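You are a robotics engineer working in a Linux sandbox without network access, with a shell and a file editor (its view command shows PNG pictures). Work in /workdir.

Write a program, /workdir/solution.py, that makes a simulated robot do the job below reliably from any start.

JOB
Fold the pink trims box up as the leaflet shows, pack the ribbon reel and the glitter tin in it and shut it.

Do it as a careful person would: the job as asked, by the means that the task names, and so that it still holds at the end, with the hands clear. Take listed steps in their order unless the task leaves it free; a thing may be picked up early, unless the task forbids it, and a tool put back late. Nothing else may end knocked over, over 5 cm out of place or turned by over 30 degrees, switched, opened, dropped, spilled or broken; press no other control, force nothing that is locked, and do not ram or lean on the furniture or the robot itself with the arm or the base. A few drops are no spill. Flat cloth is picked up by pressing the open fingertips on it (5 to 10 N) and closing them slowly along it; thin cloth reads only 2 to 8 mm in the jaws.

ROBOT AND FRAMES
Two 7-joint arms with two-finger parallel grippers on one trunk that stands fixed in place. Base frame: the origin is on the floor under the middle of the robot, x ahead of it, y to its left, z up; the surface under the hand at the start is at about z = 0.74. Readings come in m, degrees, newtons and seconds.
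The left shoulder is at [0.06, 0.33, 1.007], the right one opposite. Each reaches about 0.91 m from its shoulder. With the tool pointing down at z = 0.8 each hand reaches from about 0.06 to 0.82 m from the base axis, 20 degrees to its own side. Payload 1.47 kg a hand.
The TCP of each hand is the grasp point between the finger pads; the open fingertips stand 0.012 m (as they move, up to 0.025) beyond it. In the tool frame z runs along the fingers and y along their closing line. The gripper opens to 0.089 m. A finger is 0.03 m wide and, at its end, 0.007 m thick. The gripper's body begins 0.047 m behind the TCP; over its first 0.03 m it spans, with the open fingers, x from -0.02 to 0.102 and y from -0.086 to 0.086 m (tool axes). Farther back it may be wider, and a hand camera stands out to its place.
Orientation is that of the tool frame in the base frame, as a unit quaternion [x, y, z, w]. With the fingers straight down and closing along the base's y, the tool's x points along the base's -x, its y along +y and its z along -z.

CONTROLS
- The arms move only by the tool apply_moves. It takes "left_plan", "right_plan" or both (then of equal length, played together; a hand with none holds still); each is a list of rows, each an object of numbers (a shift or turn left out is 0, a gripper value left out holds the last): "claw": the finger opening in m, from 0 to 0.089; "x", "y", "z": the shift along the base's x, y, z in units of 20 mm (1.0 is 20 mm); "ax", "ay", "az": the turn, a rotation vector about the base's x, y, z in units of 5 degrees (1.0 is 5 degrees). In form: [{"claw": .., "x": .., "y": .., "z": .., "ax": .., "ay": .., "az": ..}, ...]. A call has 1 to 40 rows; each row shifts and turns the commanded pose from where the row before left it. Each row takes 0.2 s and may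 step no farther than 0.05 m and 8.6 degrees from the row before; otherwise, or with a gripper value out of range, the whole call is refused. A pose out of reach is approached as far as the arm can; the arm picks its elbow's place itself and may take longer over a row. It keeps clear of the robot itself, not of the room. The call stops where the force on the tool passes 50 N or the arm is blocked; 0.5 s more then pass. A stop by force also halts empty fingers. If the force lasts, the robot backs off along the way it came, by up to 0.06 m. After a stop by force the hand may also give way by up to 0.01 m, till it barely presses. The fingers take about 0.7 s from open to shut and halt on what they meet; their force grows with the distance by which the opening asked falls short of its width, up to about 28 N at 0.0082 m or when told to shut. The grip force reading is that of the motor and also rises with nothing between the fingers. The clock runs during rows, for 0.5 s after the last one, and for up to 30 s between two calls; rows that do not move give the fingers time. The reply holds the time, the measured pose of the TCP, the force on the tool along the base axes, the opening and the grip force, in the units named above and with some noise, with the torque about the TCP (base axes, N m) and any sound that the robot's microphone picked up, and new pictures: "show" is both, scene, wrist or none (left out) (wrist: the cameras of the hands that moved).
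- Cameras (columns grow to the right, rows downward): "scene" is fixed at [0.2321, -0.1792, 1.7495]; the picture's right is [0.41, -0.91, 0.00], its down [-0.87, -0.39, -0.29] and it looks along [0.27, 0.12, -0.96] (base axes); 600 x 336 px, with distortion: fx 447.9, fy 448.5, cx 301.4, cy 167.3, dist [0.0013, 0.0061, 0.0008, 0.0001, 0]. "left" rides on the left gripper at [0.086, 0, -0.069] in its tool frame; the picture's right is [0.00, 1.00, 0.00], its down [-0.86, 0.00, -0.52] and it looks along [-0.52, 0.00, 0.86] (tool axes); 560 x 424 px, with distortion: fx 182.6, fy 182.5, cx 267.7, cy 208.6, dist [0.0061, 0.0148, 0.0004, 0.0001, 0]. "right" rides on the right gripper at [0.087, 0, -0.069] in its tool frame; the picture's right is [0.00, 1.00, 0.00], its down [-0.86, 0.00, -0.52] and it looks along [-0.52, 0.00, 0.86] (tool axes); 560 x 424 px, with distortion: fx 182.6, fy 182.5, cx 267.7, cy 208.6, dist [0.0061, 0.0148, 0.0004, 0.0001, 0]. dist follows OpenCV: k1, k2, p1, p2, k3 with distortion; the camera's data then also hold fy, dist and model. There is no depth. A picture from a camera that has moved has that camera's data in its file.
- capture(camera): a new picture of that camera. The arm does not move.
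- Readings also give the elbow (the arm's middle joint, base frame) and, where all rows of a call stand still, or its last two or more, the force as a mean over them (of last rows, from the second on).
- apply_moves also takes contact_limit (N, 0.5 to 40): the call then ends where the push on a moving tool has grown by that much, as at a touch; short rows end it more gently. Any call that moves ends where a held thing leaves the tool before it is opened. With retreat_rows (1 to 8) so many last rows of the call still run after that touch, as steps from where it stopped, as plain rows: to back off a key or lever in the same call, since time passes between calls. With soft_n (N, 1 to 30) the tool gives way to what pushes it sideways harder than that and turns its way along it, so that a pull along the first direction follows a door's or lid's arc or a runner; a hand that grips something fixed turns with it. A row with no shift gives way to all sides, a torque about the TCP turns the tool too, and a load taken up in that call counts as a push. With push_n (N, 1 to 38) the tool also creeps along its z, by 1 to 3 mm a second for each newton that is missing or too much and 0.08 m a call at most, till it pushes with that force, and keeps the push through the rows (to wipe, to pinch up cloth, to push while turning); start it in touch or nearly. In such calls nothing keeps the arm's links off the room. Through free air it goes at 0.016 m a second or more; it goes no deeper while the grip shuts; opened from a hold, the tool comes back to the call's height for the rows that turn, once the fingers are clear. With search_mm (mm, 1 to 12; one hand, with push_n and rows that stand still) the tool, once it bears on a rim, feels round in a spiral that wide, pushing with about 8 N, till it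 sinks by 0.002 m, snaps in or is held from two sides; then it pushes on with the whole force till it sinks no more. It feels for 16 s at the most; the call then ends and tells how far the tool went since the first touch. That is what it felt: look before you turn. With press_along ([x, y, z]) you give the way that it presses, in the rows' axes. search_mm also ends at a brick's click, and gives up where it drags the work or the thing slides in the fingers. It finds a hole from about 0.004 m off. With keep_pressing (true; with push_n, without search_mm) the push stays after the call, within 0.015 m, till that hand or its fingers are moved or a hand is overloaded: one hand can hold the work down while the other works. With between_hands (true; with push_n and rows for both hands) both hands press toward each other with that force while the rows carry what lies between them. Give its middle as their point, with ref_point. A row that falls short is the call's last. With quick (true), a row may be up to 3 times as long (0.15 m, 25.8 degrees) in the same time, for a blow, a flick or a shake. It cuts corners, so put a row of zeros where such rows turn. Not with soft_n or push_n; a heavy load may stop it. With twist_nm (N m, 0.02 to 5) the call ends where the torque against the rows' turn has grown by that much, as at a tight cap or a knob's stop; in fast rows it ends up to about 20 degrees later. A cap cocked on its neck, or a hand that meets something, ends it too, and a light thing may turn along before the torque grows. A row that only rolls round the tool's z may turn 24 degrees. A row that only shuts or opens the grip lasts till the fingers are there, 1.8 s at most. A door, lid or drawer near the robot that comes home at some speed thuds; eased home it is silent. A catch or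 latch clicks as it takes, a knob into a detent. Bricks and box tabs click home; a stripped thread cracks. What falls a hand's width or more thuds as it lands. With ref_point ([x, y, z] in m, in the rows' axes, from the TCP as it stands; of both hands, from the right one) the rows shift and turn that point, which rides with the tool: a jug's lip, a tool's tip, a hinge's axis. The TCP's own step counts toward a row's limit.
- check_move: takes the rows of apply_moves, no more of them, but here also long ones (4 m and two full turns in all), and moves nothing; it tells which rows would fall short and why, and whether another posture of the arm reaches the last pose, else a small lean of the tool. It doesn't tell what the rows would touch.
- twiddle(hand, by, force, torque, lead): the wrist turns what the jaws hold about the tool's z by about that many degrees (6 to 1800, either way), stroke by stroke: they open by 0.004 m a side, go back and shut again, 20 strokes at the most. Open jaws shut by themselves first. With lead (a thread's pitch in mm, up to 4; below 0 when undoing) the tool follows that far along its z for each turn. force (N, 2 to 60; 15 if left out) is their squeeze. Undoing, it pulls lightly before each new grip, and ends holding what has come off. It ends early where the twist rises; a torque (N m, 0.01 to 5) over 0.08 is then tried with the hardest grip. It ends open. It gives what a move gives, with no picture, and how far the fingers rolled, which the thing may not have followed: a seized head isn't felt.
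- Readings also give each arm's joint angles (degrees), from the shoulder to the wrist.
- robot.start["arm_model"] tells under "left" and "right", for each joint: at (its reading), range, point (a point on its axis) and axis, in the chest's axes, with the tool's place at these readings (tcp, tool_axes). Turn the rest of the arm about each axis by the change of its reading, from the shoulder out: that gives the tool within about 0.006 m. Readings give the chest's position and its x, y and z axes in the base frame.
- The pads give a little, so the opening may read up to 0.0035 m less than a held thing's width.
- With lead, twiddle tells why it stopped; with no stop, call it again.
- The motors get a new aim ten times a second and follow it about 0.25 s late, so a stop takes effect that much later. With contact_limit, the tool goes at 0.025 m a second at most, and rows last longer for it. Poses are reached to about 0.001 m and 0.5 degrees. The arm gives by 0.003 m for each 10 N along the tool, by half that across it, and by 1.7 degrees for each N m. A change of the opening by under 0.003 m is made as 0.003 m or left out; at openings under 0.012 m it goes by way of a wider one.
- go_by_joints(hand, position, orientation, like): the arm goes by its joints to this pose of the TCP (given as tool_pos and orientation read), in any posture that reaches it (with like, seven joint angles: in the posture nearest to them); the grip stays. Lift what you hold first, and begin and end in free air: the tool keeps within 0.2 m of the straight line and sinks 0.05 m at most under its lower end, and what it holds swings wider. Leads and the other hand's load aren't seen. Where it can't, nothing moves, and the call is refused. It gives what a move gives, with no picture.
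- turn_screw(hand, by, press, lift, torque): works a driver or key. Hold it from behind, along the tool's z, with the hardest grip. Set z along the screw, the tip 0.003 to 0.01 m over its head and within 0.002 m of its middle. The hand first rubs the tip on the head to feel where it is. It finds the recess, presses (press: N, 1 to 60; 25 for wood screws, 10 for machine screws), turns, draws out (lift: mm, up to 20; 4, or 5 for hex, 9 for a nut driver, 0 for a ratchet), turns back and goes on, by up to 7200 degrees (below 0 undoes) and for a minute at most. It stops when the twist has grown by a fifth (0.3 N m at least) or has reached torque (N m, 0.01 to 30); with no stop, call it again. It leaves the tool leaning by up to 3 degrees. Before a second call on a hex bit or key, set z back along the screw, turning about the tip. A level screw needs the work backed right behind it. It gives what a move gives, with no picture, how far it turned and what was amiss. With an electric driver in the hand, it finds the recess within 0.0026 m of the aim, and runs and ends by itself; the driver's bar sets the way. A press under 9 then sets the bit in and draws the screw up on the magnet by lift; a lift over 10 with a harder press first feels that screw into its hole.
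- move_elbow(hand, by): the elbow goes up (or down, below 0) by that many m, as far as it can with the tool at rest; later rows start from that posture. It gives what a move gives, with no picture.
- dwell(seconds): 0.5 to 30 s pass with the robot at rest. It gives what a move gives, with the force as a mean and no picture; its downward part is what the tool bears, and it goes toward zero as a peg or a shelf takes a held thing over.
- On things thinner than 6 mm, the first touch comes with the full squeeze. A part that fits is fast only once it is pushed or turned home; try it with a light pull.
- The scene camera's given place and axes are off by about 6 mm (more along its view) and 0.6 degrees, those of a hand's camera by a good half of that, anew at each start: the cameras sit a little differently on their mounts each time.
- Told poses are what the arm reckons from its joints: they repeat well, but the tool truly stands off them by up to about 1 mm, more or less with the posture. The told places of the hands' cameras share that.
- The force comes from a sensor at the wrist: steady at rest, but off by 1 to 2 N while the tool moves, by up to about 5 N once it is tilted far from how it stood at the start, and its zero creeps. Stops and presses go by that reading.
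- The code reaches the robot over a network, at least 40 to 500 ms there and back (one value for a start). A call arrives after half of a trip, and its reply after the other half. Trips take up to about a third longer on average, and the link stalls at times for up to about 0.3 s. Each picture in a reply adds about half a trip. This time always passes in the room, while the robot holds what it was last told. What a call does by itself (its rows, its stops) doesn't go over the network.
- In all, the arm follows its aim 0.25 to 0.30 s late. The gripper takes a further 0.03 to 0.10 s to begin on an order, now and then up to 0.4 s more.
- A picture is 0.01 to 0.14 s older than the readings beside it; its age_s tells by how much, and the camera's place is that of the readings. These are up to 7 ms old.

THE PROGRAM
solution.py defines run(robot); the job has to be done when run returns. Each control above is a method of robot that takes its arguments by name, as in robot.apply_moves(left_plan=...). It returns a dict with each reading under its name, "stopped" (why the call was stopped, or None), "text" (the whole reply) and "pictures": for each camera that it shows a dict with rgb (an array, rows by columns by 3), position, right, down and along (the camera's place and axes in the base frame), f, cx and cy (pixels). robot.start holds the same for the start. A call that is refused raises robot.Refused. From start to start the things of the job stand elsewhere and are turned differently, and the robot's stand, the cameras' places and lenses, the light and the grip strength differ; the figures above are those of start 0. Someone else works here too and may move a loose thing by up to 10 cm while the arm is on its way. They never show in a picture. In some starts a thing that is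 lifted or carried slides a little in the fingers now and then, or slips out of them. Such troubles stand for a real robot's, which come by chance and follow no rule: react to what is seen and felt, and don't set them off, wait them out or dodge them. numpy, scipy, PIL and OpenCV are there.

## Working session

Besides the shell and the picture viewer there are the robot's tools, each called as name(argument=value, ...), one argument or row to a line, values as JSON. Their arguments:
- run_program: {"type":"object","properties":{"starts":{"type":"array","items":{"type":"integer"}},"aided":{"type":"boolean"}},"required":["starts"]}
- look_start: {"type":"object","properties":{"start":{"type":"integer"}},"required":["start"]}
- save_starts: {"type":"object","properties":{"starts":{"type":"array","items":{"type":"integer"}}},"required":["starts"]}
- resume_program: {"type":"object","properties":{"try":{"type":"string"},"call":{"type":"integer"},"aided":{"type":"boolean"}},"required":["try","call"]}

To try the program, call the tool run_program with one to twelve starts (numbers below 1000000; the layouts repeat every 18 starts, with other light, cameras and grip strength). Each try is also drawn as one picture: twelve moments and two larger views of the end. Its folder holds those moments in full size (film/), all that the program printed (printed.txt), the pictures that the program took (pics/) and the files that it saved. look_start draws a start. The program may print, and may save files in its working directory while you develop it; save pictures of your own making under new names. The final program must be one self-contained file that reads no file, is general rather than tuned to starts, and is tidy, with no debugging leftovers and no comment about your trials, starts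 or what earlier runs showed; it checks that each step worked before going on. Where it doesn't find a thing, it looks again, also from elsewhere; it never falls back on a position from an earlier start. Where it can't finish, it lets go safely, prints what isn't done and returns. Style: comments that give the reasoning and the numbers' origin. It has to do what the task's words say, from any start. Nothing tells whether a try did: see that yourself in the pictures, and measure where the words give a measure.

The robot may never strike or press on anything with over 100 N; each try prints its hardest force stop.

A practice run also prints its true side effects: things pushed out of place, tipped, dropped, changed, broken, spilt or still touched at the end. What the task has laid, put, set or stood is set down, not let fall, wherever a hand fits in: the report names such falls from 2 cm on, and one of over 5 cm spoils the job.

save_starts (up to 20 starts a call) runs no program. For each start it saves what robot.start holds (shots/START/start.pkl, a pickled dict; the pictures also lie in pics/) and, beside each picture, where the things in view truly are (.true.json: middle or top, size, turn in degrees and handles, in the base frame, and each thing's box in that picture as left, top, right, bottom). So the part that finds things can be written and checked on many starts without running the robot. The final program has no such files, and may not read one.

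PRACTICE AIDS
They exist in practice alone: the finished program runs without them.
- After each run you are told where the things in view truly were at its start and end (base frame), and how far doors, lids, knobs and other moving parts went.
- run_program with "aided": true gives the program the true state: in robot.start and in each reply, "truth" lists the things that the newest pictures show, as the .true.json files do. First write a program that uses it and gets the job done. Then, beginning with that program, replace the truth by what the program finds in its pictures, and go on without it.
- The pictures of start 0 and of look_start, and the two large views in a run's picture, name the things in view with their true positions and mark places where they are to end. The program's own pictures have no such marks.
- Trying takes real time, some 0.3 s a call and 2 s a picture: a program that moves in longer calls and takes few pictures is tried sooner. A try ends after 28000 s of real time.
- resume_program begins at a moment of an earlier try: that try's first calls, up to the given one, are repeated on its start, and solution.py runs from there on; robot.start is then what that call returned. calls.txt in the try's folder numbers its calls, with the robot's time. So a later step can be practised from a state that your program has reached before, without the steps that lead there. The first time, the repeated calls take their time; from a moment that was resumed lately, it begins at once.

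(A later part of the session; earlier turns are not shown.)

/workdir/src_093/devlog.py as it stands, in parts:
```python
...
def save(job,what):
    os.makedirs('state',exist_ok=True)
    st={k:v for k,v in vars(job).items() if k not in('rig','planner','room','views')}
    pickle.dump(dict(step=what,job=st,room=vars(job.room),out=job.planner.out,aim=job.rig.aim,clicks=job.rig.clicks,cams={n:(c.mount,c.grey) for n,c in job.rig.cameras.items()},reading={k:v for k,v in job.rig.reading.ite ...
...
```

run_program(
  starts=[408,409,410,411,412,413,414,415,416,417,418,419],
)

```text
start 408: the program ran to its end; ended at 1029 s after 474 calls; force stops 1, the hardest at 50 N; side effects: none; picture: runs/094_start408/film.png
truly, at the start (base frame, m): pink trims box middle [0.426, -0.142, 0.741], turned 175.0 degrees; ribbon reel middle [0.437, 0.113, 0.755], turned -11.0 degrees; pink trims box inside top [0.426, -0.144, 0.743], turned 175.0 degrees; glitter tin middle [0.454, 0.202, 0.754], turned -11.0 degrees; pink trims box left side middle [0.544, -0.152, 0.741], turned to -0.0 degrees (shut 90.0, open 0.0); pink trims box back wall middle [0.418, -0.24, 0.741], turned to -0.0 degrees (shut 90.0, open 0.0); pink trims box left back ear middle [0.536, -0.249, 0.741], turned to 0.0 degrees (shut 90.0, open 0.0); pink trims box front wall middle [0.434, -0.044, 0.741], turned to -0.0 degrees (shut 90.0, open 0.0); pink trims box left front ear middle [0.552, -0.055, 0.741], turned to -0.0 degrees (shut 90.0, open 0.0); trims box leaflet middle [0.712, -0.208, 0.873], turned -104.0 degrees; pink trims box wall top middle [0.437, -0.015, 0.741], turned to -0.0 degrees (shut 90.0, open 0.0); pink trims box right side middle [0.308, -0.133, 0.741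], turned to -0.0 degrees (shut 90.0, open 0.0); pink trims box lid middle [0.41, -0.333, 0.741], turned to 0.0 degrees (shut 90.0, open 0.0); pink trims box left lid wing middle [0.516, -0.345, 0.741], turned to 0.0 degrees (shut 90.0, open 0.0); ribbon board middle [0.445, 0.158, 0.743], turned -11.0 degrees; pink trims box right back ear middle [0.3, -0.23, 0.741], turned to 0.0 degrees (shut 90.0, open 0.0)
truly, at the end (base frame, m): pink trims box middle [0.426, -0.17, 0.741], turned 180.0 degrees; ribbon reel middle [0.461, -0.171, 0.752], turned -10.0 degrees; pink trims box inside top [0.426, -0.172, 0.743], turned 180.0 degrees; glitter tin middle [0.391, -0.171, 0.751], turned -10.0 degrees; pink trims box right back ear middle [0.363, -0.238, 0.768], turned to 89.7 degrees (shut 90.0, open 0.0); pink trims box back wall middle [0.426, -0.243, 0.768], turned to 87.7 degrees (shut 90.0, open 0.0)
truly, parts that move: pink trims box left side turns from 90 (shut) to 0 (open) degrees: -0 at the start, -0 to 130.1 on the way, 89.6 at the end; pink trims box back wall turns from 90 (shut) to 0 (open) degrees: -0 at the start, -0.5 to 90.5 on the way, 87.7 at the end; pink trims box left back ear turns from 90 (shut) to 0 (open) degrees: 0 at the start, 0 to 161.6 on the way, 89.8 at the end; pink trims box front wall turns from 90 (shut) to 0 (open) degrees: -0 at the start, -0 to 89.9 on the way, 89.5 at the end; pink trims box left front ear turns from 90 (shut) to 0 (open) degrees: -0 at the start, -0 to 137.8 on the way, 89.6 at the end; pink trims box wall top turns from 90 (shut) to 0 (open) degrees: -0 at the start, -0 to 96.9 on the way, 82.2 at the end; pink trims box right side turns from 90 (shut) to 0 (open) degrees: -0 at the start, -0 to 132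 on the way, 89.6 at the end; pink trims box lid turns from 90 (shut) to 0 (open) degrees: 0 at the start, -0.1 to 92.4 on the way, 92.4 at the end
While trying to fold up a side: the left hand was stopped: stopped in row 16 (right hand): the force on the tool passed its limit at 50 N (the readings are from after the stop); the commanded pose is now the measured one.
The box is folded, packed and shut.

start 409: the program ran to its end; ended at 903 s after 414 calls; force stops 0; side effects: none; picture: runs/094_start409/film.png
truly, at the start (base frame, m): pink trims box middle [0.448, -0.21, 0.741], turned 173.0 degrees; ribbon reel middle [0.542, 0.099, 0.755], turned 43.0 degrees; pink trims box inside top [0.448, -0.212, 0.743], turned 173.0 degrees; glitter tin middle [0.48, 0.165, 0.754], turned 43.0 degrees; pink trims box left back ear middle [0.554, -0.32, 0.741], turned to 0.0 degrees (shut 90.0, open 0.0); pink trims box left lid wing middle [0.532, -0.415, 0.741], turned to 0.0 degrees (shut 90.0, open 0.0); pink trims box left side middle [0.565, -0.223, 0.741], turned to -0.0 degrees (shut 90.0, open 0.0); pink trims box back wall middle [0.437, -0.308, 0.741], turned to -0.0 degrees (shut 90.0, open 0.0); pink trims box lid middle [0.426, -0.4, 0.741], turned to 0.0 degrees (shut 90.0, open 0.0); pink trims box lid flap middle [0.416, -0.488, 0.741], turned to 0.0 degrees (shut 90.0, open 0.0); pink trims box left front ear middle [0.576, -0.127, 0.741], turned to -0.0 degrees (shut 90.0, open 0.0); trims box leaflet middle [0.747, -0.11, 0.873], turned -84.0 degrees; ribbon board middle [0.511, 0.132, 0.743], turned 43.0 degrees; pink trims box right lid wing middle [0.32, -0.391, 0.741], turned to 0.0 degrees (shut 90.0, open 0.0);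 pink trims box right back ear middle [0.32, -0.294, 0.741], turned to 0.0 degrees (shut 90.0, open 0.0); pink trims box front wall middle [0.459, -0.112, 0.741], turned to -0.0 degrees (shut 90.0, open 0.0)
truly, at the end (base frame, m): ribbon board middle [0.511, 0.132, 0.743], turned 43.0 degrees; pink trims box wall top middle [0.449, 0.006, 0.795], turned to 83.1 degrees (shut 90.0, open 0.0); pink trims box front wall middle [0.449, 0.009, 0.768], turned to 89.5 degrees (shut 90.0, open 0.0); pink trims box inner wall middle [0.449, 0.002, 0.769], turned to 96.0 degrees (shut 90.0, open 0.0); pink trims box lid flap middle [0.449, -0.002, 0.771], turned to 86.8 degrees (shut 90.0, open 0.0)
truly, parts that move: pink trims box left back ear turns from 90 (shut) to 0 (open) degrees: 0 at the start, 0 to 161.1 on the way, 89.6 at the end; pink trims box left lid wing turns from 90 (shut) to 0 (open) degrees: 0 at the start, 0 to 172 on the way, 98.1 at the end; pink trims box left side turns from 90 (shut) to 0 (open) degrees: -0 at the start, -0 to 129.2 on the way, 89.7 at the end; pink trims box back wall turns from 90 (shut) to 0 (open) degrees: -0 at the start, -0.2 to 90.5 on the way, 87.7 at the end; pink trims box lid turns from 90 (shut) to 0 (open) degrees: 0 at the start, -0.1 to 93.1 on the way, 93 at the end; pink trims box lid flap turns from 90 (shut) to 0 (open) degrees: 0 at the start, 0 to 128.9 on the way, 86.8 at the end; pink trims box left front ear turns from 90 (shut) to 0 (open) degrees: -0 at the start, -0 to 135.4 on the way, 89.6 at the end; pink trims box right lid wing turns from 90 (shut) to 0 (open) degrees: 0 at the start, 0 to 172 on the way, 98.1 at the end
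The box is folded, packed and shut.

start 410: the program ran to its end; ended at 1001 s after 413 calls; force stops 0; side effects: none; picture: runs/094_start410/film.png
truly, at the start (base frame, m): pink trims box middle [0.48, -0.197, 0.741], turned -141.0 degrees; ribbon reel middle [0.492, 0.206, 0.755], turned -147.0 degrees; pink trims box inside top [0.481, -0.199, 0.743], turned -141.0 degrees; glitter tin middle [0.541, 0.131, 0.754], turned -147.0 degrees; ribbon board middle [0.517, 0.168, 0.743], turned -147.0 degrees; pink trims box left front ear middle [0.51, -0.047, 0.741], turned to -0.0 degrees (shut 90.0, open 0.0); pink trims box right side middle [0.389, -0.272, 0.741], turned to 0.0 degrees (shut 90.0, open 0.0); pink trims box right front ear middle [0.327, -0.196, 0.741], turned to -0.0 degrees (shut 90.0, open 0.0); pink trims box front wall middle [0.418, -0.121, 0.741], turned to -0.0 degrees (shut 90.0, open 0.0); pink trims box right back ear middle [0.451, -0.347, 0.741], turned to 0.0 degrees (shut 90.0, open 0.0); pink trims box inner wall middle [0.381, -0.075, 0.741], turned to 0.0 degrees (shut 90.0, open 0.0); pink trims box wall top middle [0.399, -0.098, 0.741], turned to -0.0 degrees (shut 90.0, open 0.0); pink trims box back wall middle [0.542, -0.273, 0.741], turned to -0.0 degrees (shut 90.0, open 0.0); pink trims box left side middle [0.572, -0.123, 0.741], turned to -0.0 degrees (shut 90.0, open 0.0); pink trims box right lid wing middle [0.52, -0.416, 0.741], turned to 0.0 degrees (shut 90.0, open 0.0); pink trims box lid middle [0.601, -0.345, 0.741], turned to 0.0 degrees (shut 90.0, open 0.0)
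truly, at the end (base frame, m): pink trims box middle [0.487, -0.053, 0.741], turned 178.0 degrees; ribbon board middle [0.517, 0.168, 0.743], turned -147.0 degrees; pink trims box wall top middle [0.489, 0.015, 0.795], turned to 82.7 degrees (shut 90.0, open 0.0); pink trims box front wall middle [0.489, 0.019, 0.768], turned to 89.5 degrees (shut 90.0, open 0.0); pink trims box inner wall middle [0.489, 0.011, 0.769], turned to 96.5 degrees (shut 90.0, open 0.0); pink trims box lid flap middle [0.489, 0.007, 0.767], turned to 85.3 degrees (shut 90.0, open 0.0)
truly, parts that move: pink trims box left front ear turns from 90 (shut) to 0 (open) degrees: -0 at the start, -0 to 136.7 on the way, 89.6 at the end; pink trims box right side turns from 90 (shut) to 0 (open) degrees: 0 at the start, 0 to 129.3 on the way, 89.7 at the end; pink trims box right front ear turns from 90 (shut) to 0 (open) degrees: -0 at the start, -0 to 137.4 on the way, 89.6 at the end; pink trims box front wall turns from 90 (shut) to 0 (open) degrees: -0 at the start, -0 to 90 on the way, 89.5 at the end; pink trims box right back ear turns from 90 (shut) to 0 (open) degrees: 0 at the start, 0 to 160.9 on the way, 89.5 at the end; pink trims box inner wall turns from 90 (shut) to 0 (open) degrees: 0 at the start, 0 to 109.5 on the way, 96.5 at the end; pink trims box wall top turns from 90 (shut) to 0 (open) degrees: -0 at the start, -0 to 96.8 on the way, 82.7 at the end; pink trims box back wall turns from 90 (shut) to 0 (open) degrees: -0 at the start, -0.2 to 90.6 on the way, 87.8 at the end
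The box is folded, packed and shut.

start 411: the program ran to its end; ended at 1028 s after 443 calls; force stops 0; side effects: none; picture: runs/094_start411/film.png
truly, at the start (base frame, m): pink trims box middle [0.506, -0.178, 0.741], turned 147.0 degrees; ribbon reel middle [0.537, 0.198, 0.755], turned 134.0 degrees; pink trims box inside top [0.505, -0.18, 0.743], turned 147.0 degrees; glitter tin middle [0.473, 0.135, 0.754], turned 134.0 degrees; ribbon board middle [0.505, 0.167, 0.743], turned 134.0 degrees; pink trims box back wall middle [0.452, -0.26, 0.741], turned to -0.0 degrees (shut 90.0, open 0.0); pink trims box right back ear middle [0.354, -0.195, 0.741], turned to 0.0 degrees (shut 90.0, open 0.0); pink trims box right lid wing middle [0.31, -0.282, 0.741], turned to 0.0 degrees (shut 90.0, open 0.0); pink trims box lid middle [0.401, -0.338, 0.741], turned to 0.0 degrees (shut 90.0, open 0.0); pink trims box right front ear middle [0.461, -0.032, 0.741], turned to -0.0 degrees (shut 90.0, open 0.0); pink trims box right side middle [0.407, -0.113, 0.741], turned to -0.0 degrees (shut 90.0, open 0.0); pink trims box left back ear middle [0.551, -0.324, 0.741], turned to 0.0 degrees (shut 90.0, open 0.0); pink trims box lid flap middle [0.353, -0.412, 0.741], turned to 0.0 degrees (shut 90.0, open 0.0); pink trims box left lid wing middle [0.489, -0.399, 0.741], turned to 0.0 degrees (shut 90.0, open 0.0); pink trims box inner wall middle [0.592, -0.046, 0.741], turned to -0.0 degrees (shut 90.0, open 0.0); pink trims box wall top middle [0.576, -0.071, 0.741], turned to -0.0 degrees (shut 90.0, open 0.0)
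truly, at the end (base frame, m): ribbon board middle [0.505, 0.167, 0.743], turned 134.0 degrees; pink trims box wall top middle [0.513, 0.017, 0.795], turned to 82.7 degrees (shut 90.0, open 0.0); pink trims box front wall middle [0.513, 0.021, 0.768], turned to 89.5 degrees (shut 90.0, open 0.0)
truly, parts that move: pink trims box back wall turns from 90 (shut) to 0 (open) degrees: -0 at the start, -0.2 to 90.6 on the way, 87.8 at the end; pink trims box right back ear turns from 90 (shut) to 0 (open) degrees: 0 at the start, 0 to 161.3 on the way, 89.5 at the end; pink trims box right lid wing turns from 90 (shut) to 0 (open) degrees: 0 at the start, 0 to 172 on the way, 98.4 at the end; pink trims box lid turns from 90 (shut) to 0 (open) degrees: 0 at the start, -0.1 to 95 on the way, 95 at the end; pink trims box right front ear turns from 90 (shut) to 0 (open) degrees: -0 at the start, -0 to 142.1 on the way, 89.6 at the end; pink trims box right side turns from 90 (shut) to 0 (open) degrees: -0 at the start, -0 to 125.5 on the way, 89.8 at the end; pink trims box left back ear turns from 90 (shut) to 0 (open) degrees: 0 at the start, 0 to 161.6 on the way, 89.6 at the end; pink trims box lid flap turns from 90 (shut) to 0 (open) degrees: 0 at the start, 0 to 128.8 on the way, 84.8 at the end
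While trying to fold up the right lid wing: the left arm found no way: it found no way there; nothing moved.
The box is folded, packed and shut.

start 412: the program ran to its end; ended at 1105 s after 492 calls; force stops 0; side effects: none; picture: runs/094_start412/film.png
truly, at the start (base frame, m): pink trims box middle [0.576, -0.258, 0.741], turned -178.0 degrees; ribbon reel middle [0.553, 0.108, 0.755], turned -177.0 degrees; pink trims box inside top [0.576, -0.26, 0.743], turned -178.0 degrees; glitter tin middle [0.558, 0.018, 0.754], turned -177.0 degrees; pink trims box right lid wing middle [0.475, -0.456, 0.741], turned to 0.0 degrees (shut 90.0, open 0.0); pink trims box lid middle [0.582, -0.449, 0.741], turned to 0.0 degrees (shut 90.0, open 0.0); pink trims box right back ear middle [0.461, -0.359, 0.741], turned to 0.0 degrees (shut 90.0, open 0.0); pink trims box back wall middle [0.579, -0.356, 0.741], turned to -0.0 degrees (shut 90.0, open 0.0); pink trims box lid flap middle [0.584, -0.538, 0.741], turned to 0.0 degrees (shut 90.0, open 0.0); pink trims box right side middle [0.458, -0.262, 0.741], turned to -0.0 degrees (shut 90.0, open 0.0); pink trims box left lid wing middle [0.689, -0.449, 0.741], turned to 0.0 degrees (shut 90.0, open 0.0); pink trims box left back ear middle [0.697, -0.352, 0.741], turned to 0.0 degrees (shut 90.0, open 0.0); pink trims box left side middle [0.694, -0.255, 0.741], turned to -0.0 degrees (shut 90.0, open 0.0); pink trims box right front ear middle [0.455, -0.164, 0.741], turned to -0.0 degrees (shut 90.0, open 0.0); pink trims box front wall middle [0.573, -0.16, 0.741], turned to -0.0 degrees (shut 90.0, open 0.0); pink trims box wall top middle [0.572, -0.13, 0.741], turned to -0.0 degrees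 (shut 90.0, open 0.0)
truly, at the end (base frame, m): pink trims box middle [0.577, -0.207, 0.741], turned 180.0 degrees
truly, parts that move: pink trims box right lid wing turns from 90 (shut) to 0 (open) degrees: 0 at the start, 0 to 172 on the way, 98 at the end; pink trims box lid turns from 90 (shut) to 0 (open) degrees: 0 at the start, -0.1 to 93.3 on the way, 93.3 at the end; pink trims box right back ear turns from 90 (shut) to 0 (open) degrees: 0 at the start, 0 to 161.8 on the way, 91 at the end; pink trims box back wall turns from 90 (shut) to 0 (open) degrees: -0 at the start, -0.3 to 90.5 on the way, 87.8 at the end; pink trims box lid flap turns from 90 (shut) to 0 (open) degrees: 0 at the start, 0 to 130.6 on the way, 86.6 at the end; pink trims box right side turns from 90 (shut) to 0 (open) degrees: -0 at the start, -0 to 126.7 on the way, 89.7 at the end; pink trims box left lid wing turns from 90 (shut) to 0 (open) degrees: 0 at the start, 0 to 172 on the way, 98.3 at the end; pink trims box left back ear turns from 90 (shut) to 0 (open) degrees: 0 at the start, 0 to 159.8 on the way, 90.9 at the end
The box is folded, packed and shut.

start 413: the program ran to its end; ended at 796 s after 367 calls; force stops 0; side effects: none; picture: runs/094_start413/film.png
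truly, at the start (base frame, m): pink trims box middle [0.339, -0.089, 0.741], turned 174.0 degrees; ribbon reel middle [0.481, 0.186, 0.755], turned 104.0 degrees; pink trims box inside top [0.339, -0.09, 0.743], turned 174.0 degrees; glitter tin middle [0.393, 0.164, 0.754], turned 104.0 degrees; ribbon board middle [0.437, 0.175, 0.743], turned 104.0 degrees; pink trims box left side middle [0.457, -0.101, 0.741], turned to -0.0 degrees (shut 90.0, open 0.0); pink trims box inner wall middle [0.356, 0.068, 0.741], turned to -0.0 degrees (shut 90.0, open 0.0); pink trims box front wall middle [0.349, 0.009, 0.741], turned to -0.0 degrees (shut 90.0, open 0.0); pink trims box back wall middle [0.329, -0.186, 0.741], turned to -0.0 degrees (shut 90.0, open 0.0); pink trims box left front ear middle [0.467, -0.004, 0.741], turned to -0.0 degrees (shut 90.0, open 0.0); pink trims box left back ear middle [0.446, -0.198, 0.741], turned to 0.0 degrees (shut 90.0, open 0.0); pink trims box wall top middle [0.353, 0.039, 0.741], turned to -0.0 degrees (shut 90.0, open 0.0); pink trims box right side middle [0.222, -0.076, 0.741], turned to -0.0 degrees (shut 90.0, open 0.0); pink trims box right front ear middle [0.232, 0.021, 0.741], turned to -0.0 degrees (shut 90.0, open 0.0); pink trims box right back ear middle [0.211, -0.173, 0.741], turned to 0.0 degrees (shut 90.0, open 0.0); trims box leaflet middle [0.72, -0.001, 0.873], turned -75.0 degrees
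truly, at the end (base frame, m): pink trims box middle [0.393, -0.088, 0.741], turned -178.0 degrees; ribbon reel middle [0.481, 0.186, 0.755], turned 104.0 degrees; pink trims box inside top [0.393, -0.09, 0.743], turned -178.0 degrees; glitter tin middle [0.393, 0.164, 0.754], turned 104.0 degrees; ribbon board middle [0.437, 0.175, 0.743], turned 104.0 degrees; pink trims box lid flap middle [0.401, -0.368, 0.741], turned to -0.0 degrees (shut 90.0, open 0.0); pink trims box right lid wing middle [0.292, -0.286, 0.742], turned to 0.6 degrees (shut 90.0, open 0.0); pink trims box wall top middle [0.389, 0.032, 0.752], turned to 149.8 degrees (shut 90.0, open 0.0); pink trims box lid middle [0.398, -0.279, 0.742], turned to -0.0 degrees (shut 90.0, open 0.0); pink trims box right front ear middle [0.319, -0.016, 0.775], turned to 78.0 degrees (shut 90.0, open 0.0); pink trims box front wall middle [0.39, 0.01, 0.746], turned to 10.6 degrees (shut 90.0, open 0.0); pink trims box inner wall middle [0.39, 0.003, 0.749], turned to 29.8 degrees (shut 90.0, open 0.0); pink trims box left front ear middle [0.462, -0.009, 0.775], turned to 73.5 degrees (shut 90.0, open 0.0)
truly, parts that move: pink trims box left side turns from 90 (shut) to 0 (open) degrees: -0 at the start, -0 to 129.4 on the way, 73.4 at the end; pink trims box inner wall turns from 90 (shut) to 0 (open) degrees: -0 at the start, -0 to 31.7 on the way, 29.8 at the end; pink trims box front wall turns from 90 (shut) to 0 (open) degrees: -0 at the start, -0.9 to 81.4 on the way, 10.6 at the end; pink trims box back wall turns from 90 (shut) to 0 (open) degrees: -0 at the start, -0.6 to 0.3 on the way, 0 at the end; pink trims box left front ear turns from 90 (shut) to 0 (open) degrees: -0 at the start, -0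 to 134.3 on the way, 73.5 at the end; pink trims box left back ear turns from 90 (shut) to 0 (open) degrees: 0 at the start, 0 to 161.3 on the way, 93.1 at the end; pink trims box wall top turns from 90 (shut) to 0 (open) degrees: -0 at the start, -0 to 154.3 on the way, 149.8 at the end; pink trims box right side turns from 90 (shut) to 0 (open) degrees: -0 at the start, -0 to 130.8 on the way, 74.2 at the end
Stopped: 6 attempts to roll the inner wall over failed. Not done: roll the inner wall over; press the tabs into their slots; fold up the right lid wing; fold up the left lid wing; fold up the lid flap; pack the ribbon reel; pack the glitter tin; shut the lid.

start 414: the program ran to its end; ended at 1021 s after 459 calls; force stops 0; side effects: none; picture: runs/094_start414/film.png
truly, at the start (base frame, m): pink trims box middle [0.537, -0.191, 0.741], turned 168.0 degrees; ribbon reel middle [0.443, 0.145, 0.755], turned -130.0 degrees; pink trims box inside top [0.536, -0.193, 0.743], turned 168.0 degrees; glitter tin middle [0.512, 0.087, 0.754], turned -130.0 degrees; ribbon board middle [0.477, 0.116, 0.743], turned -130.0 degrees; pink trims box right back ear middle [0.401, -0.261, 0.741], turned to 0.0 degrees (shut 90.0, open 0.0); pink trims box right side middle [0.421, -0.166, 0.741], turned to -0.0 degrees (shut 90.0, open 0.0); pink trims box right lid wing middle [0.391, -0.358, 0.741], turned to 0.0 degrees (shut 90.0, open 0.0); pink trims box back wall middle [0.516, -0.287, 0.741], turned to -0.0 degrees (shut 90.0, open 0.0); pink trims box lid middle [0.496, -0.378, 0.741], turned to 0.0 degrees (shut 90.0, open 0.0); pink trims box right front ear middle [0.442, -0.071, 0.741], turned to -0.0 degrees (shut 90.0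, open 0.0); pink trims box inner wall middle [0.57, -0.037, 0.741], turned to -0.0 degrees (shut 90.0, open 0.0); pink trims box front wall middle [0.558, -0.095, 0.741], turned to -0.0 degrees (shut 90.0, open 0.0); pink trims box wall top middle [0.564, -0.066, 0.741], turned to -0.0 degrees (shut 90.0, open 0.0); pink trims box lid flap middle [0.477, -0.465, 0.741], turned to 0.0 degrees (shut 90.0, open 0.0); pink trims box left back ear middle [0.631, -0.312, 0.741], turned to 0.0 degrees (shut 90.0, open 0.0)
truly, at the end (base frame, m): ribbon board middle [0.477, 0.116, 0.743], turned -130.0 degrees
truly, parts that move: pink trims box right back ear turns from 90 (shut) to 0 (open) degrees: 0 at the start, 0 to 159.9 on the way, 89.5 at the end; pink trims box right side turns from 90 (shut) to 0 (open) degrees: -0 at the start, -0 to 127.8 on the way, 89.6 at the end; pink trims box right lid wing turns from 90 (shut) to 0 (open) degrees: 0 at the start, 0 to 172 on the way, 98.4 at the end; pink trims box back wall turns from 90 (shut) to 0 (open) degrees: -0 at the start, -0.4 to 90.6 on the way, 87.8 at the end; pink trims box lid turns from 90 (shut) to 0 (open) degrees: 0 at the start, -0.1 to 94.1 on the way, 94.1 at the end; pink trims box right front ear turns from 90 (shut) to 0 (open) degrees: -0 at the start, -0 to 136.9 on the way, 89.6 at the end; pink trims box inner wall turns from 90 (shut) to 0 (open) degrees: -0 at the start, -0 to 109.4 on the way, 97.5 at the end; pink trims box front wall turns from 90 (shut) to 0 (open) degrees: -0 at the start, -0 to 90 on the way, 89.5 at the end
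While trying to fold up the right lid wing: the left arm found no way: it found no way there; nothing moved.
The box is folded, packed and shut.

start 415: the program ran to its end; ended at 1059 s after 448 calls; force stops 0; side effects: none; picture: runs/094_start415/film.png
truly, at the start (base frame, m): pink trims box middle [0.593, -0.159, 0.741], turned 144.0 degrees; ribbon reel middle [0.617, 0.14, 0.755], turned 53.0 degrees; pink trims box inside top [0.592, -0.16, 0.743], turned 144.0 degrees; glitter tin middle [0.545, 0.194, 0.754], turned 53.0 degrees; pink trims box right lid wing middle [0.393, -0.253, 0.741], turned to 0.0 degrees (shut 90.0, open 0.0); pink trims box right back ear middle [0.441, -0.169, 0.741], turned to 0.0 degrees (shut 90.0, open 0.0); pink trims box lid middle [0.481, -0.314, 0.741], turned to -0.0 degrees (shut 90.0, open 0.0); pink trims box back wall middle [0.536, -0.238, 0.741], turned to -0.0 degrees (shut 90.0, open 0.0); pink trims box lid flap middle [0.429, -0.385, 0.741], turned to 0.0 degrees (shut 90.0, open 0.0); pink trims box right side middle [0.498, -0.089, 0.741], turned to -0.0 degrees (shut 90.0, open 0.0); ribbon board middle [0.581, 0.167, 0.743], turned 53.0 degrees; pink trims box left lid wing middle [0.566, -0.379, 0.741], turned to 0.0 degrees (shut 90.0, open 0.0); pink trims box left back ear middle [0.632, -0.307, 0.741], turned to 0.0 degrees (shut 90.0, open 0.0); pink trims box right front ear middle [0.555, -0.011, 0.741], turned to -0.0 degrees (shut 90.0, open 0.0); pink trims box left side middle [0.689, -0.228, 0.741], turned to -0.0 degrees (shut 90.0, open 0.0); pink trims box front wall middle [0.651, -0.079, 0.741], turned to -0.0 degrees (shut 90.0, open 0.0)
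truly, at the end (base frame, m): pink trims box middle [0.589, -0.028, 0.741], turned -160.0 degrees; ribbon board middle [0.581, 0.167, 0.743], turned 53.0 degrees
truly, parts that move: pink trims box right lid wing turns from 90 (shut) to 0 (open) degrees: 0 at the start, 0 to 172 on the way, 98.3 at the end; pink trims box right back ear turns from 90 (shut) to 0 (open) degrees: 0 at the start, 0 to 161.1 on the way, 90.2 at the end; pink trims box lid turns from 90 (shut) to 0 (open) degrees: -0 at the start, -0.1 to 94.2 on the way, 94.2 at the end; pink trims box back wall turns from 90 (shut) to 0 (open) degrees: -0 at the start, -0.2 to 90.5 on the way, 87.8 at the end; pink trims box lid flap turns from 90 (shut) to 0 (open) degrees: 0 at the start, 0 to 128.6 on the way, 85.7 at the end; pink trims box right side turns from 90 (shut) to 0 (open) degrees: -0 at the start, -0 to 128.3 on the way, 89.6 at the end; pink trims box left lid wing turns from 90 (shut) to 0 (open) degrees: 0 at the start, 0 to 172 on the way, 98.4 at the end; pink trims box left back ear turns from 90 (shut) to 0 (open) degrees: 0 at the start, 0 to 159.9 on the way, 90.3 at the end
The box is folded, packed and shut.

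start 416: the program ran to its end; ended at 980 s after 428 calls; force stops 0; side effects: none; picture: runs/094_start416/film.png
truly, at the start (base frame, m): pink trims box middle [0.459, -0.156, 0.741], turned 169.0 degrees; ribbon reel middle [0.476, 0.114, 0.755], turned -115.0 degrees; pink trims box inside top [0.458, -0.157, 0.743], turned 169.0 degrees; glitter tin middle [0.557, 0.076, 0.754], turned -115.0 degrees; pink trims box back wall middle [0.44, -0.252, 0.741], turned to -0.0 degrees (shut 90.0, open 0.0); pink trims box right back ear middle [0.325, -0.229, 0.741], turned to 0.0 degrees (shut 90.0, open 0.0); pink trims box right side middle [0.343, -0.133, 0.741], turned to -0.0 degrees (shut 90.0, open 0.0); pink trims box lid middle [0.423, -0.343, 0.741], turned to 0.0 degrees (shut 90.0, open 0.0); pink trims box right lid wing middle [0.317, -0.327, 0.741], turned to 0.0 degrees (shut 90.0, open 0.0); pink trims box left back ear middle [0.556, -0.273, 0.741], turned to 0.0 degrees (shut 90.0, open 0.0); pink trims box left side middle [0.575, -0.178, 0.741], turned to -0.0 degrees (shut 90.0, open 0.0); ribbon board middle [0.517, 0.095, 0.743], turned -115.0 degrees; pink trims box front wall middle [0.477, -0.059, 0.741], turned to -0.0 degrees (shut 90.0, open 0.0); pink trims box left lid wing middle [0.528, -0.366, 0.741], turned to 0.0 degrees (shut 90.0, open 0.0); pink trims box right front ear middle [0.361, -0.038, 0.741], turned to -0.0 degrees (shut 90.0, open 0.0); pink trims box lid flap middle [0.407, -0.43, 0.741], turned to 0.0 degrees (shut 90.0, open 0.0)
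truly, at the end (base frame, m): pink trims box middle [0.46, -0.197, 0.741], turned -180.0 degrees; ribbon reel middle [0.424, -0.197, 0.752], turned -114.0 degrees; pink trims box inside top [0.46, -0.199, 0.743], turned -180.0 degrees; glitter tin middle [0.496, -0.196, 0.751], turned -115.0 degrees; pink trims box right back ear middle [0.398, -0.266, 0.768], turned to 90.3 degrees (shut 90.0, open 0.0); ribbon board middle [0.517, 0.095, 0.743], turned -115.0 degrees; pink trims box back wall middle [0.46, -0.27, 0.768], turned to 87.8 degrees (shut 90.0, open 0.0); pink trims box right lid wing middle [0.375, -0.202, 0.773], turned to 98.3 degrees (shut 90.0, open 0.0); pink trims box right side middle [0.368, -0.198, 0.768], turned to 89.7 degrees (shut 90.0, open 0.0)
truly, parts that move: pink trims box back wall turns from 90 (shut) to 0 (open) degrees: -0 at the start, -0.5 to 90.5 on the way, 87.8 at the end; pink trims box right back ear turns from 90 (shut) to 0 (open) degrees: 0 at the start, 0 to 160 on the way, 90.3 at the end; pink trims box right side turns from 90 (shut) to 0 (open) degrees: -0 at the start, -0 to 126.6 on the way, 89.7 at the end; pink trims box lid turns from 90 (shut) to 0 (open) degrees: 0 at the start, -0.2 to 93.8 on the way, 93.8 at the end; pink trims box right lid wing turns from 90 (shut) to 0 (open) degrees: 0 at the start, 0 to 172 on the way, 98.3 at the end; pink trims box left back ear turns from 90 (shut) to 0 (open) degrees: 0 at the start, 0 to 157.9 on the way, 90.2 at the end; pink trims box left side turns from 90 (shut) to 0 (open) degrees: -0 at the start, -0 to 130.7 on the way, 89.6 at the end; pink trims box front wall turns from 90 (shut) to 0 (open) degrees: -0 at the start, -0 to 89.9 on the way, 89.5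 at the end
The box is folded, packed and shut.

start 417: the program ran to its end; ended at 1120 s after 440 calls; force stops 0; side effects: none; picture: runs/094_start417/film.png
truly, at the start (base frame, m): pink trims box middle [0.529, -0.085, 0.741], turned -147.0 degrees; ribbon reel middle [0.619, 0.218, 0.755], turned 68.0 degrees; pink trims box inside top [0.53, -0.087, 0.743], turned -147.0 degrees; glitter tin middle [0.535, 0.252, 0.754], turned 68.0 degrees; pink trims box right side middle [0.429, -0.149, 0.741], turned to -0.0 degrees (shut 90.0, open 0.0); pink trims box right front ear middle [0.377, -0.067, 0.741], turned to -0.0 degrees (shut 90.0, open 0.0); pink trims box right back ear middle [0.482, -0.231, 0.741], turned to 0.0 degrees (shut 90.0, open 0.0); ribbon board middle [0.577, 0.235, 0.743], turned 68.0 degrees; pink trims box inner wall middle [0.444, 0.048, 0.741], turned to -0.0 degrees (shut 90.0, open 0.0); pink trims box front wall middle [0.476, -0.002, 0.741], turned to -0.0 degrees (shut 90.0, open 0.0); pink trims box back wall middle [0.582, -0.168, 0.741], turned to -0.0 degrees (shut 90.0, open 0.0); pink trims box wall top middle [0.46, 0.023, 0.741], turned to -0.0 degrees (shut 90.0, open 0.0); pink trims box left front ear middle [0.575, 0.061, 0.741], turned to -0.0 degrees (shut 90.0, open 0.0); pink trims box right lid wing middle [0.543, -0.307, 0.741], turned to 0.0 degrees (shut 90.0, open 0.0); pink trims box left side middle [0.628, -0.021, 0.741], turned to -0.0 degrees (shut 90.0, open 0.0); pink trims box lid middle [0.632, -0.246, 0.741], turned to 0.0 degrees (shut 90.0, open 0.0)
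truly, at the end (base frame, m): pink trims box middle [0.526, 0.033, 0.741], turned -161.0 degrees; pink trims box wall top middle [0.504, 0.098, 0.795], turned to 82.2 degrees (shut 90.0, open 0.0); ribbon board middle [0.577, 0.235, 0.743], turned 68.0 degrees; pink trims box front wall middle [0.503, 0.101, 0.768], turned to 89.5 degrees (shut 90.0, open 0.0); pink trims box inner wall middle [0.505, 0.095, 0.769], turned to 96.9 degrees (shut 90.0, open 0.0); pink trims box right side middle [0.44, 0.004, 0.768], turned to 89.6 degrees (shut 90.0, open 0.0); pink trims box lid middle [0.529, 0.027, 0.792], turned to 93.9 degrees (shut 90.0, open 0.0)
truly, parts that move: pink trims box right side turns from 90 (shut) to 0 (open) degrees: -0 at the start, -0 to 129.8 on the way, 89.6 at the end; pink trims box right front ear turns from 90 (shut) to 0 (open) degrees: -0 at the start, -0 to 135.5 on the way, 89.6 at the end; pink trims box right back ear turns from 90 (shut) to 0 (open) degrees: 0 at the start, 0 to 149.6 on the way, 89.5 at the end; pink trims box inner wall turns from 90 (shut) to 0 (open) degrees: -0 at the start, -0 to 108.7 on the way, 96.9 at the end; pink trims box front wall turns from 90 (shut) to 0 (open) degrees: -0 at the start, -0 to 89.9 on the way, 89.5 at the end; pink trims box back wall turns from 90 (shut) to 0 (open) degrees: -0 at the start, -1.2 to 90.5 on the way, 87.8 at the end; pink trims box wall top turns from 90 (shut) to 0 (open) degrees: -0 at the start, -0 to 96.8 on the way, 82.2 at the end; pink trims box left front ear turns from 90 (shut) to 0 (open) degrees: -0 at the start, -0 to 135.1 on the way, 89.6 at the end
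The box is folded, packed and shut.

start 418: the program ran to its end; ended at 1139 s after 503 calls; force stops 0; side effects: none; picture: runs/094_start418/film.png
truly, at the start (base frame, m): pink trims box middle [0.578, -0.284, 0.741], turned 177.0 degrees; ribbon reel middle [0.566, 0.013, 0.755], turned 99.0 degrees; pink trims box inside top [0.578, -0.286, 0.743], turned 177.0 degrees; glitter tin middle [0.477, -0.001, 0.754], turned 99.0 degrees; ribbon board middle [0.521, 0.006, 0.743], turned 99.0 degrees; pink trims box inner wall middle [0.585, -0.127, 0.741], turned to -0.0 degrees (shut 90.0, open 0.0); pink trims box right side middle [0.46, -0.278, 0.741], turned to -0.0 degrees (shut 90.0, open 0.0); pink trims box right front ear middle [0.465, -0.181, 0.741], turned to -0.0 degrees (shut 90.0, open 0.0); pink trims box wall top middle [0.584, -0.156, 0.741], turned to -0.0 degrees (shut 90.0, open 0.0); pink trims box right back ear middle [0.455, -0.376, 0.741], turned to 0.0 degrees (shut 90.0, open 0.0); pink trims box front wall middle [0.582, -0.186, 0.741], turned to -0.0 degrees (shut 90.0, open 0.0); pink trims box right lid wing middle [0.461, -0.473, 0.741], turned to 0.0 degrees (shut 90.0, open 0.0); pink trims box back wall middle [0.573, -0.382, 0.741], turned to -0.0 degrees (shut 90.0, open 0.0); pink trims box left front ear middle [0.7, -0.192, 0.741], turned to -0.0 degrees (shut 90.0, open 0.0); pink trims box lid middle [0.568, -0.475, 0.741], turned to 0.0 degrees (shut 90.0, open 0.0)
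truly, at the end (base frame, m): pink trims box middle [0.538, -0.197, 0.741], turned 180.0 degrees
truly, parts that move: pink trims box inner wall turns from 90 (shut) to 0 (open) degrees: -0 at the start, -0 to 108.6 on the way, 98.2 at the end; pink trims box right side turns from 90 (shut) to 0 (open) degrees: -0 at the start, -0 to 129.3 on the way, 89.7 at the end; pink trims box right front ear turns from 90 (shut) to 0 (open) degrees: -0 at the start, -0 to 137.4 on the way, 89.6 at the end; pink trims box wall top turns from 90 (shut) to 0 (open) degrees: -0 at the start, -0 to 96.5 on the way, 81 at the end; pink trims box right back ear turns from 90 (shut) to 0 (open) degrees: 0 at the start, 0 to 160.4 on the way, 89.9 at the end; pink trims box front wall turns from 90 (shut) to 0 (open) degrees: -0 at the start, -0 to 90 on the way, 89.5 at the end; pink trims box right lid wing turns from 90 (shut) to 0 (open) degrees: 0 at the start, 0 to 172 on the way, 98.3 at the end; pink trims box back wall turns from 90 (shut) to 0 (open) degrees: -0 at the start, -0.2 to 90.5 on the way, 87.8 at the end
The box is folded, packed and shut.

start 419: the program ran to its end; ended at 1014 s after 448 calls; force stops 0; side effects: none; picture: runs/094_start419/film.png
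truly, at the start (base frame, m): pink trims box middle [0.46, -0.197, 0.741], turned -34.0 degrees; ribbon reel middle [0.434, 0.257, 0.755], turned -150.0 degrees; pink trims box inside top [0.461, -0.196, 0.743], turned -34.0 degrees; glitter tin middle [0.478, 0.179, 0.754], turned -150.0 degrees; pink trims box back wall middle [0.515, -0.116, 0.741], turned to -0.0 degrees (shut 90.0, open 0.0); pink trims box left back ear middle [0.417, -0.05, 0.741], turned to 0.0 degrees (shut 90.0, open 0.0); pink trims box left side middle [0.362, -0.131, 0.741], turned to -0.0 degrees (shut 90.0, open 0.0); ribbon board middle [0.456, 0.218, 0.743], turned -150.0 degrees; pink trims box lid middle [0.567, -0.039, 0.741], turned to 0.0 degrees (shut 90.0, open 0.0); pink trims box lid flap middle [0.617, 0.034, 0.741], turned to 0.0 degrees (shut 90.0, open 0.0); pink trims box left lid wing middle [0.48, 0.024, 0.741], turned to 0.0 degrees (shut 90.0, open 0.0); pink trims box front wall middle [0.405, -0.279, 0.741], turned to -0.0 degrees (shut 90.0, open 0.0); pink trims box left front ear middle [0.308, -0.212, 0.741], turned to -0.0 degrees (shut 90.0, open 0.0); pink trims box right back ear middle [0.612, -0.183, 0.741], turned to 0.0 degrees (shut 90.0, open 0.0); pink trims box right side middle [0.558, -0.263, 0.741], turned to -0.0 degrees (shut 90.0, open 0.0); pink trims box wall top middle [0.388, -0.303, 0.741], turned to -0.0 degrees (shut 90.0, open 0.0)
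truly, at the end (base frame, m): pink trims box middle [0.459, -0.155, 0.741], turned -40.0 degrees; ribbon reel middle [0.488, -0.18, 0.752], turned 171.0 degrees; ribbon board middle [0.456, 0.218, 0.743], turned -150.0 degrees; pink trims box wall top middle [0.415, -0.207, 0.795], turned to 81.3 degrees (shut 90.0, open 0.0); pink trims box front wall middle [0.413, -0.21, 0.768], turned to 89.5 degrees (shut 90.0, open 0.0)
truly, parts that move: pink trims box back wall turns from 90 (shut) to 0 (open) degrees: -0 at the start, -0.3 to 90.6 on the way, 87.8 at the end; pink trims box left back ear turns from 90 (shut) to 0 (open) degrees: 0 at the start, 0 to 162.1 on the way, 90 at the end; pink trims box left side turns from 90 (shut) to 0 (open) degrees: -0 at the start, -0 to 128.7 on the way, 89.6 at the end; pink trims box lid turns from 90 (shut) to 0 (open) degrees: 0 at the start, -0.1 to 94.3 on the way, 94.3 at the end; pink trims box lid flap turns from 90 (shut) to 0 (open) degrees: 0 at the start, 0 to 130.7 on the way, 85.6 at the end; pink trims box left lid wing turns from 90 (shut) to 0 (open) degrees: 0 at the start, 0 to 172 on the way, 98.1 at the end; pink trims box front wall turns from 90 (shut) to 0 (open) degrees: -0 at the start, -0 to 90 on the way, 89.5 at the end; pink trims box left front ear turns from 90 (shut) to 0 (open) degrees: -0 at the start, -0 to 143.2 on the way, 89.6 at the end
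The box is folded, packed and shut.
```

```bash
cd /workdir; cat runs/094_start413/printed.txt | cut -c1-200; sed -n '150,215p' runs/094_start413/calls.txt | cut -c1-60 | paste - - - | column -t -s$'\t'; ls runs/094_start413/pics | grep png | tr '\n' ' '
```

```text
Stopped: 6 attempts to roll the inner wall over failed. Not done: roll the inner wall over; press the tabs into their slots; fold up the right lid wing; fold up the left lid wing; fold up the lid flap
000_left.png 000_right.png 000_scene.png 004_scene.png 006_left.png 010_left.png 014_left.png 018_right.png 022_right.png 026_right.png 029_scene.png 031_left.png 036_right.png 044_left.png 061_scene.png 063_left.png 068_left.png 077_right.png 094_scene.png 097_left.png 102_left.png 112_scene.png 115_left.png 120_right.png 126_left.png 138_scene.png 141_left.png 145_left.png 152_right.png 164_scene.png 167_left.png 171_right.png 178_left.png 189_scene.png 192_left.png 196_left.png 203_right.png 214_scene.png 217_left.png 221_right.png 227_left.png 241_scene.png 243_left.png 247_right.png 253_left.png 269_scene.png 272_left.png 276_right.png 281_left.png 296_scene.png 299_left.png 303_right.png 308_left.png 323_scene.png 326_left.png 330_right.png 335_left.png 350_scene.png 353_left.png 357_right.png 362_left.png 377_scene.png 380_left.png 384_right.png 389_left.png 404_scene.png 407_left.png bash: column: command not found
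```

View /workdir/runs/094_start413/film.png

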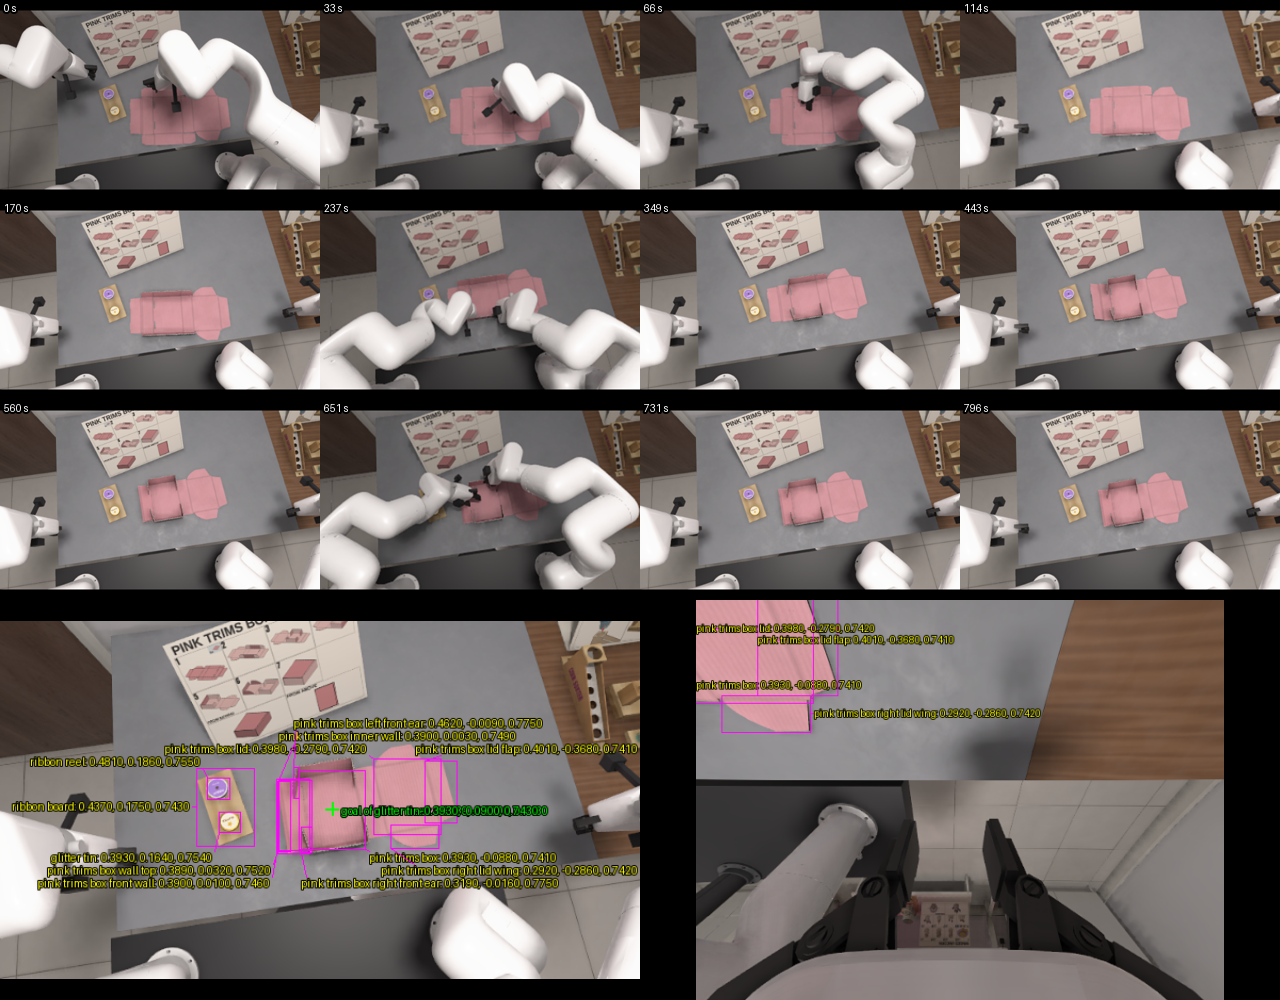

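```bash
cd /workdir && python -c "
from PIL import Image,ImageDraw
fs=['192_left','203_right','217_left','227_left','243_left','253_left']
ims=[Image.open('runs/094_start413/pics/%s.png'%f).convert('RGB') for f in fs]
W,H=ims[0].size
m=Image.new('RGB',(W*3,H*2))
for i,im in enumerate(ims):
    ImageDraw.Draw(im).text((5,5),fs[i],fill='yellow'); m.paste(im,((i%3)*W,(i//3)*H))
m.resize((1400,706)).save('m.png')"; sed -n '160,225p' runs/094_start413/calls.txt | cut -c1-40 | paste - - - -
```

```text
160 350.4 s apply_moves	161 352.6 s go_by_joints	162 352.7 s capture	163 355.6 s go_by_joints
164 356.8 s apply_moves	165 359.9 s go_by_joints	166 360.0 s capture	167 361.1 s apply_moves
168 363.6 s apply_moves	169 366.6 s apply_moves	170 367.8 s apply_moves	171 371.7 s go_by_joints
172 371.8 s capture	173 372.8 s apply_moves	174 378.0 s apply_moves	175 382.6 s dwell
176 385.7 s apply_moves	177 386.9 s apply_moves	178 390.9 s go_by_joints	179 392.7 s apply_moves
180 394.0 s apply_moves	181 397.0 s go_by_joints	182 397.1 s capture	183 398.5 s apply_moves
184 401.6 s go_by_joints	185 401.7 s capture	186 405.2 s go_by_joints	187 406.5 s apply_moves
188 410.1 s go_by_joints	189 410.2 s capture	190 411.3 s apply_moves	191 413.8 s apply_moves
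192 416.4 s apply_moves	193 418.4 s go_by_joints	194 418.5 s capture	195 419.5 s apply_moves
196 420.7 s apply_moves	197 423.9 s apply_moves	198 425.1 s apply_moves	199 426.4 s apply_moves
200 430.8 s apply_moves	201 433.4 s apply_moves	202 434.7 s apply_moves	203 436.5 s go_by_joints
204 438.3 s apply_moves	205 439.6 s apply_moves	206 443.2 s go_by_joints	207 443.3 s capture
208 446.5 s go_by_joints	209 446.6 s capture	210 450.2 s go_by_joints	211 451.3 s apply_moves
212 454.7 s go_by_joints	213 454.8 s capture	214 455.9 s apply_moves	215 458.4 s apply_moves
216 461.3 s apply_moves	217 462.8 s apply_moves	218 464.7 s go_by_joints	219 464.9 s capture
220 465.9 s apply_moves	221 474.6 s apply_moves	222 477.8 s apply_moves	223 480.8 s apply_moves
224 482.9 s apply_moves	225 484.7 s apply_moves		
```

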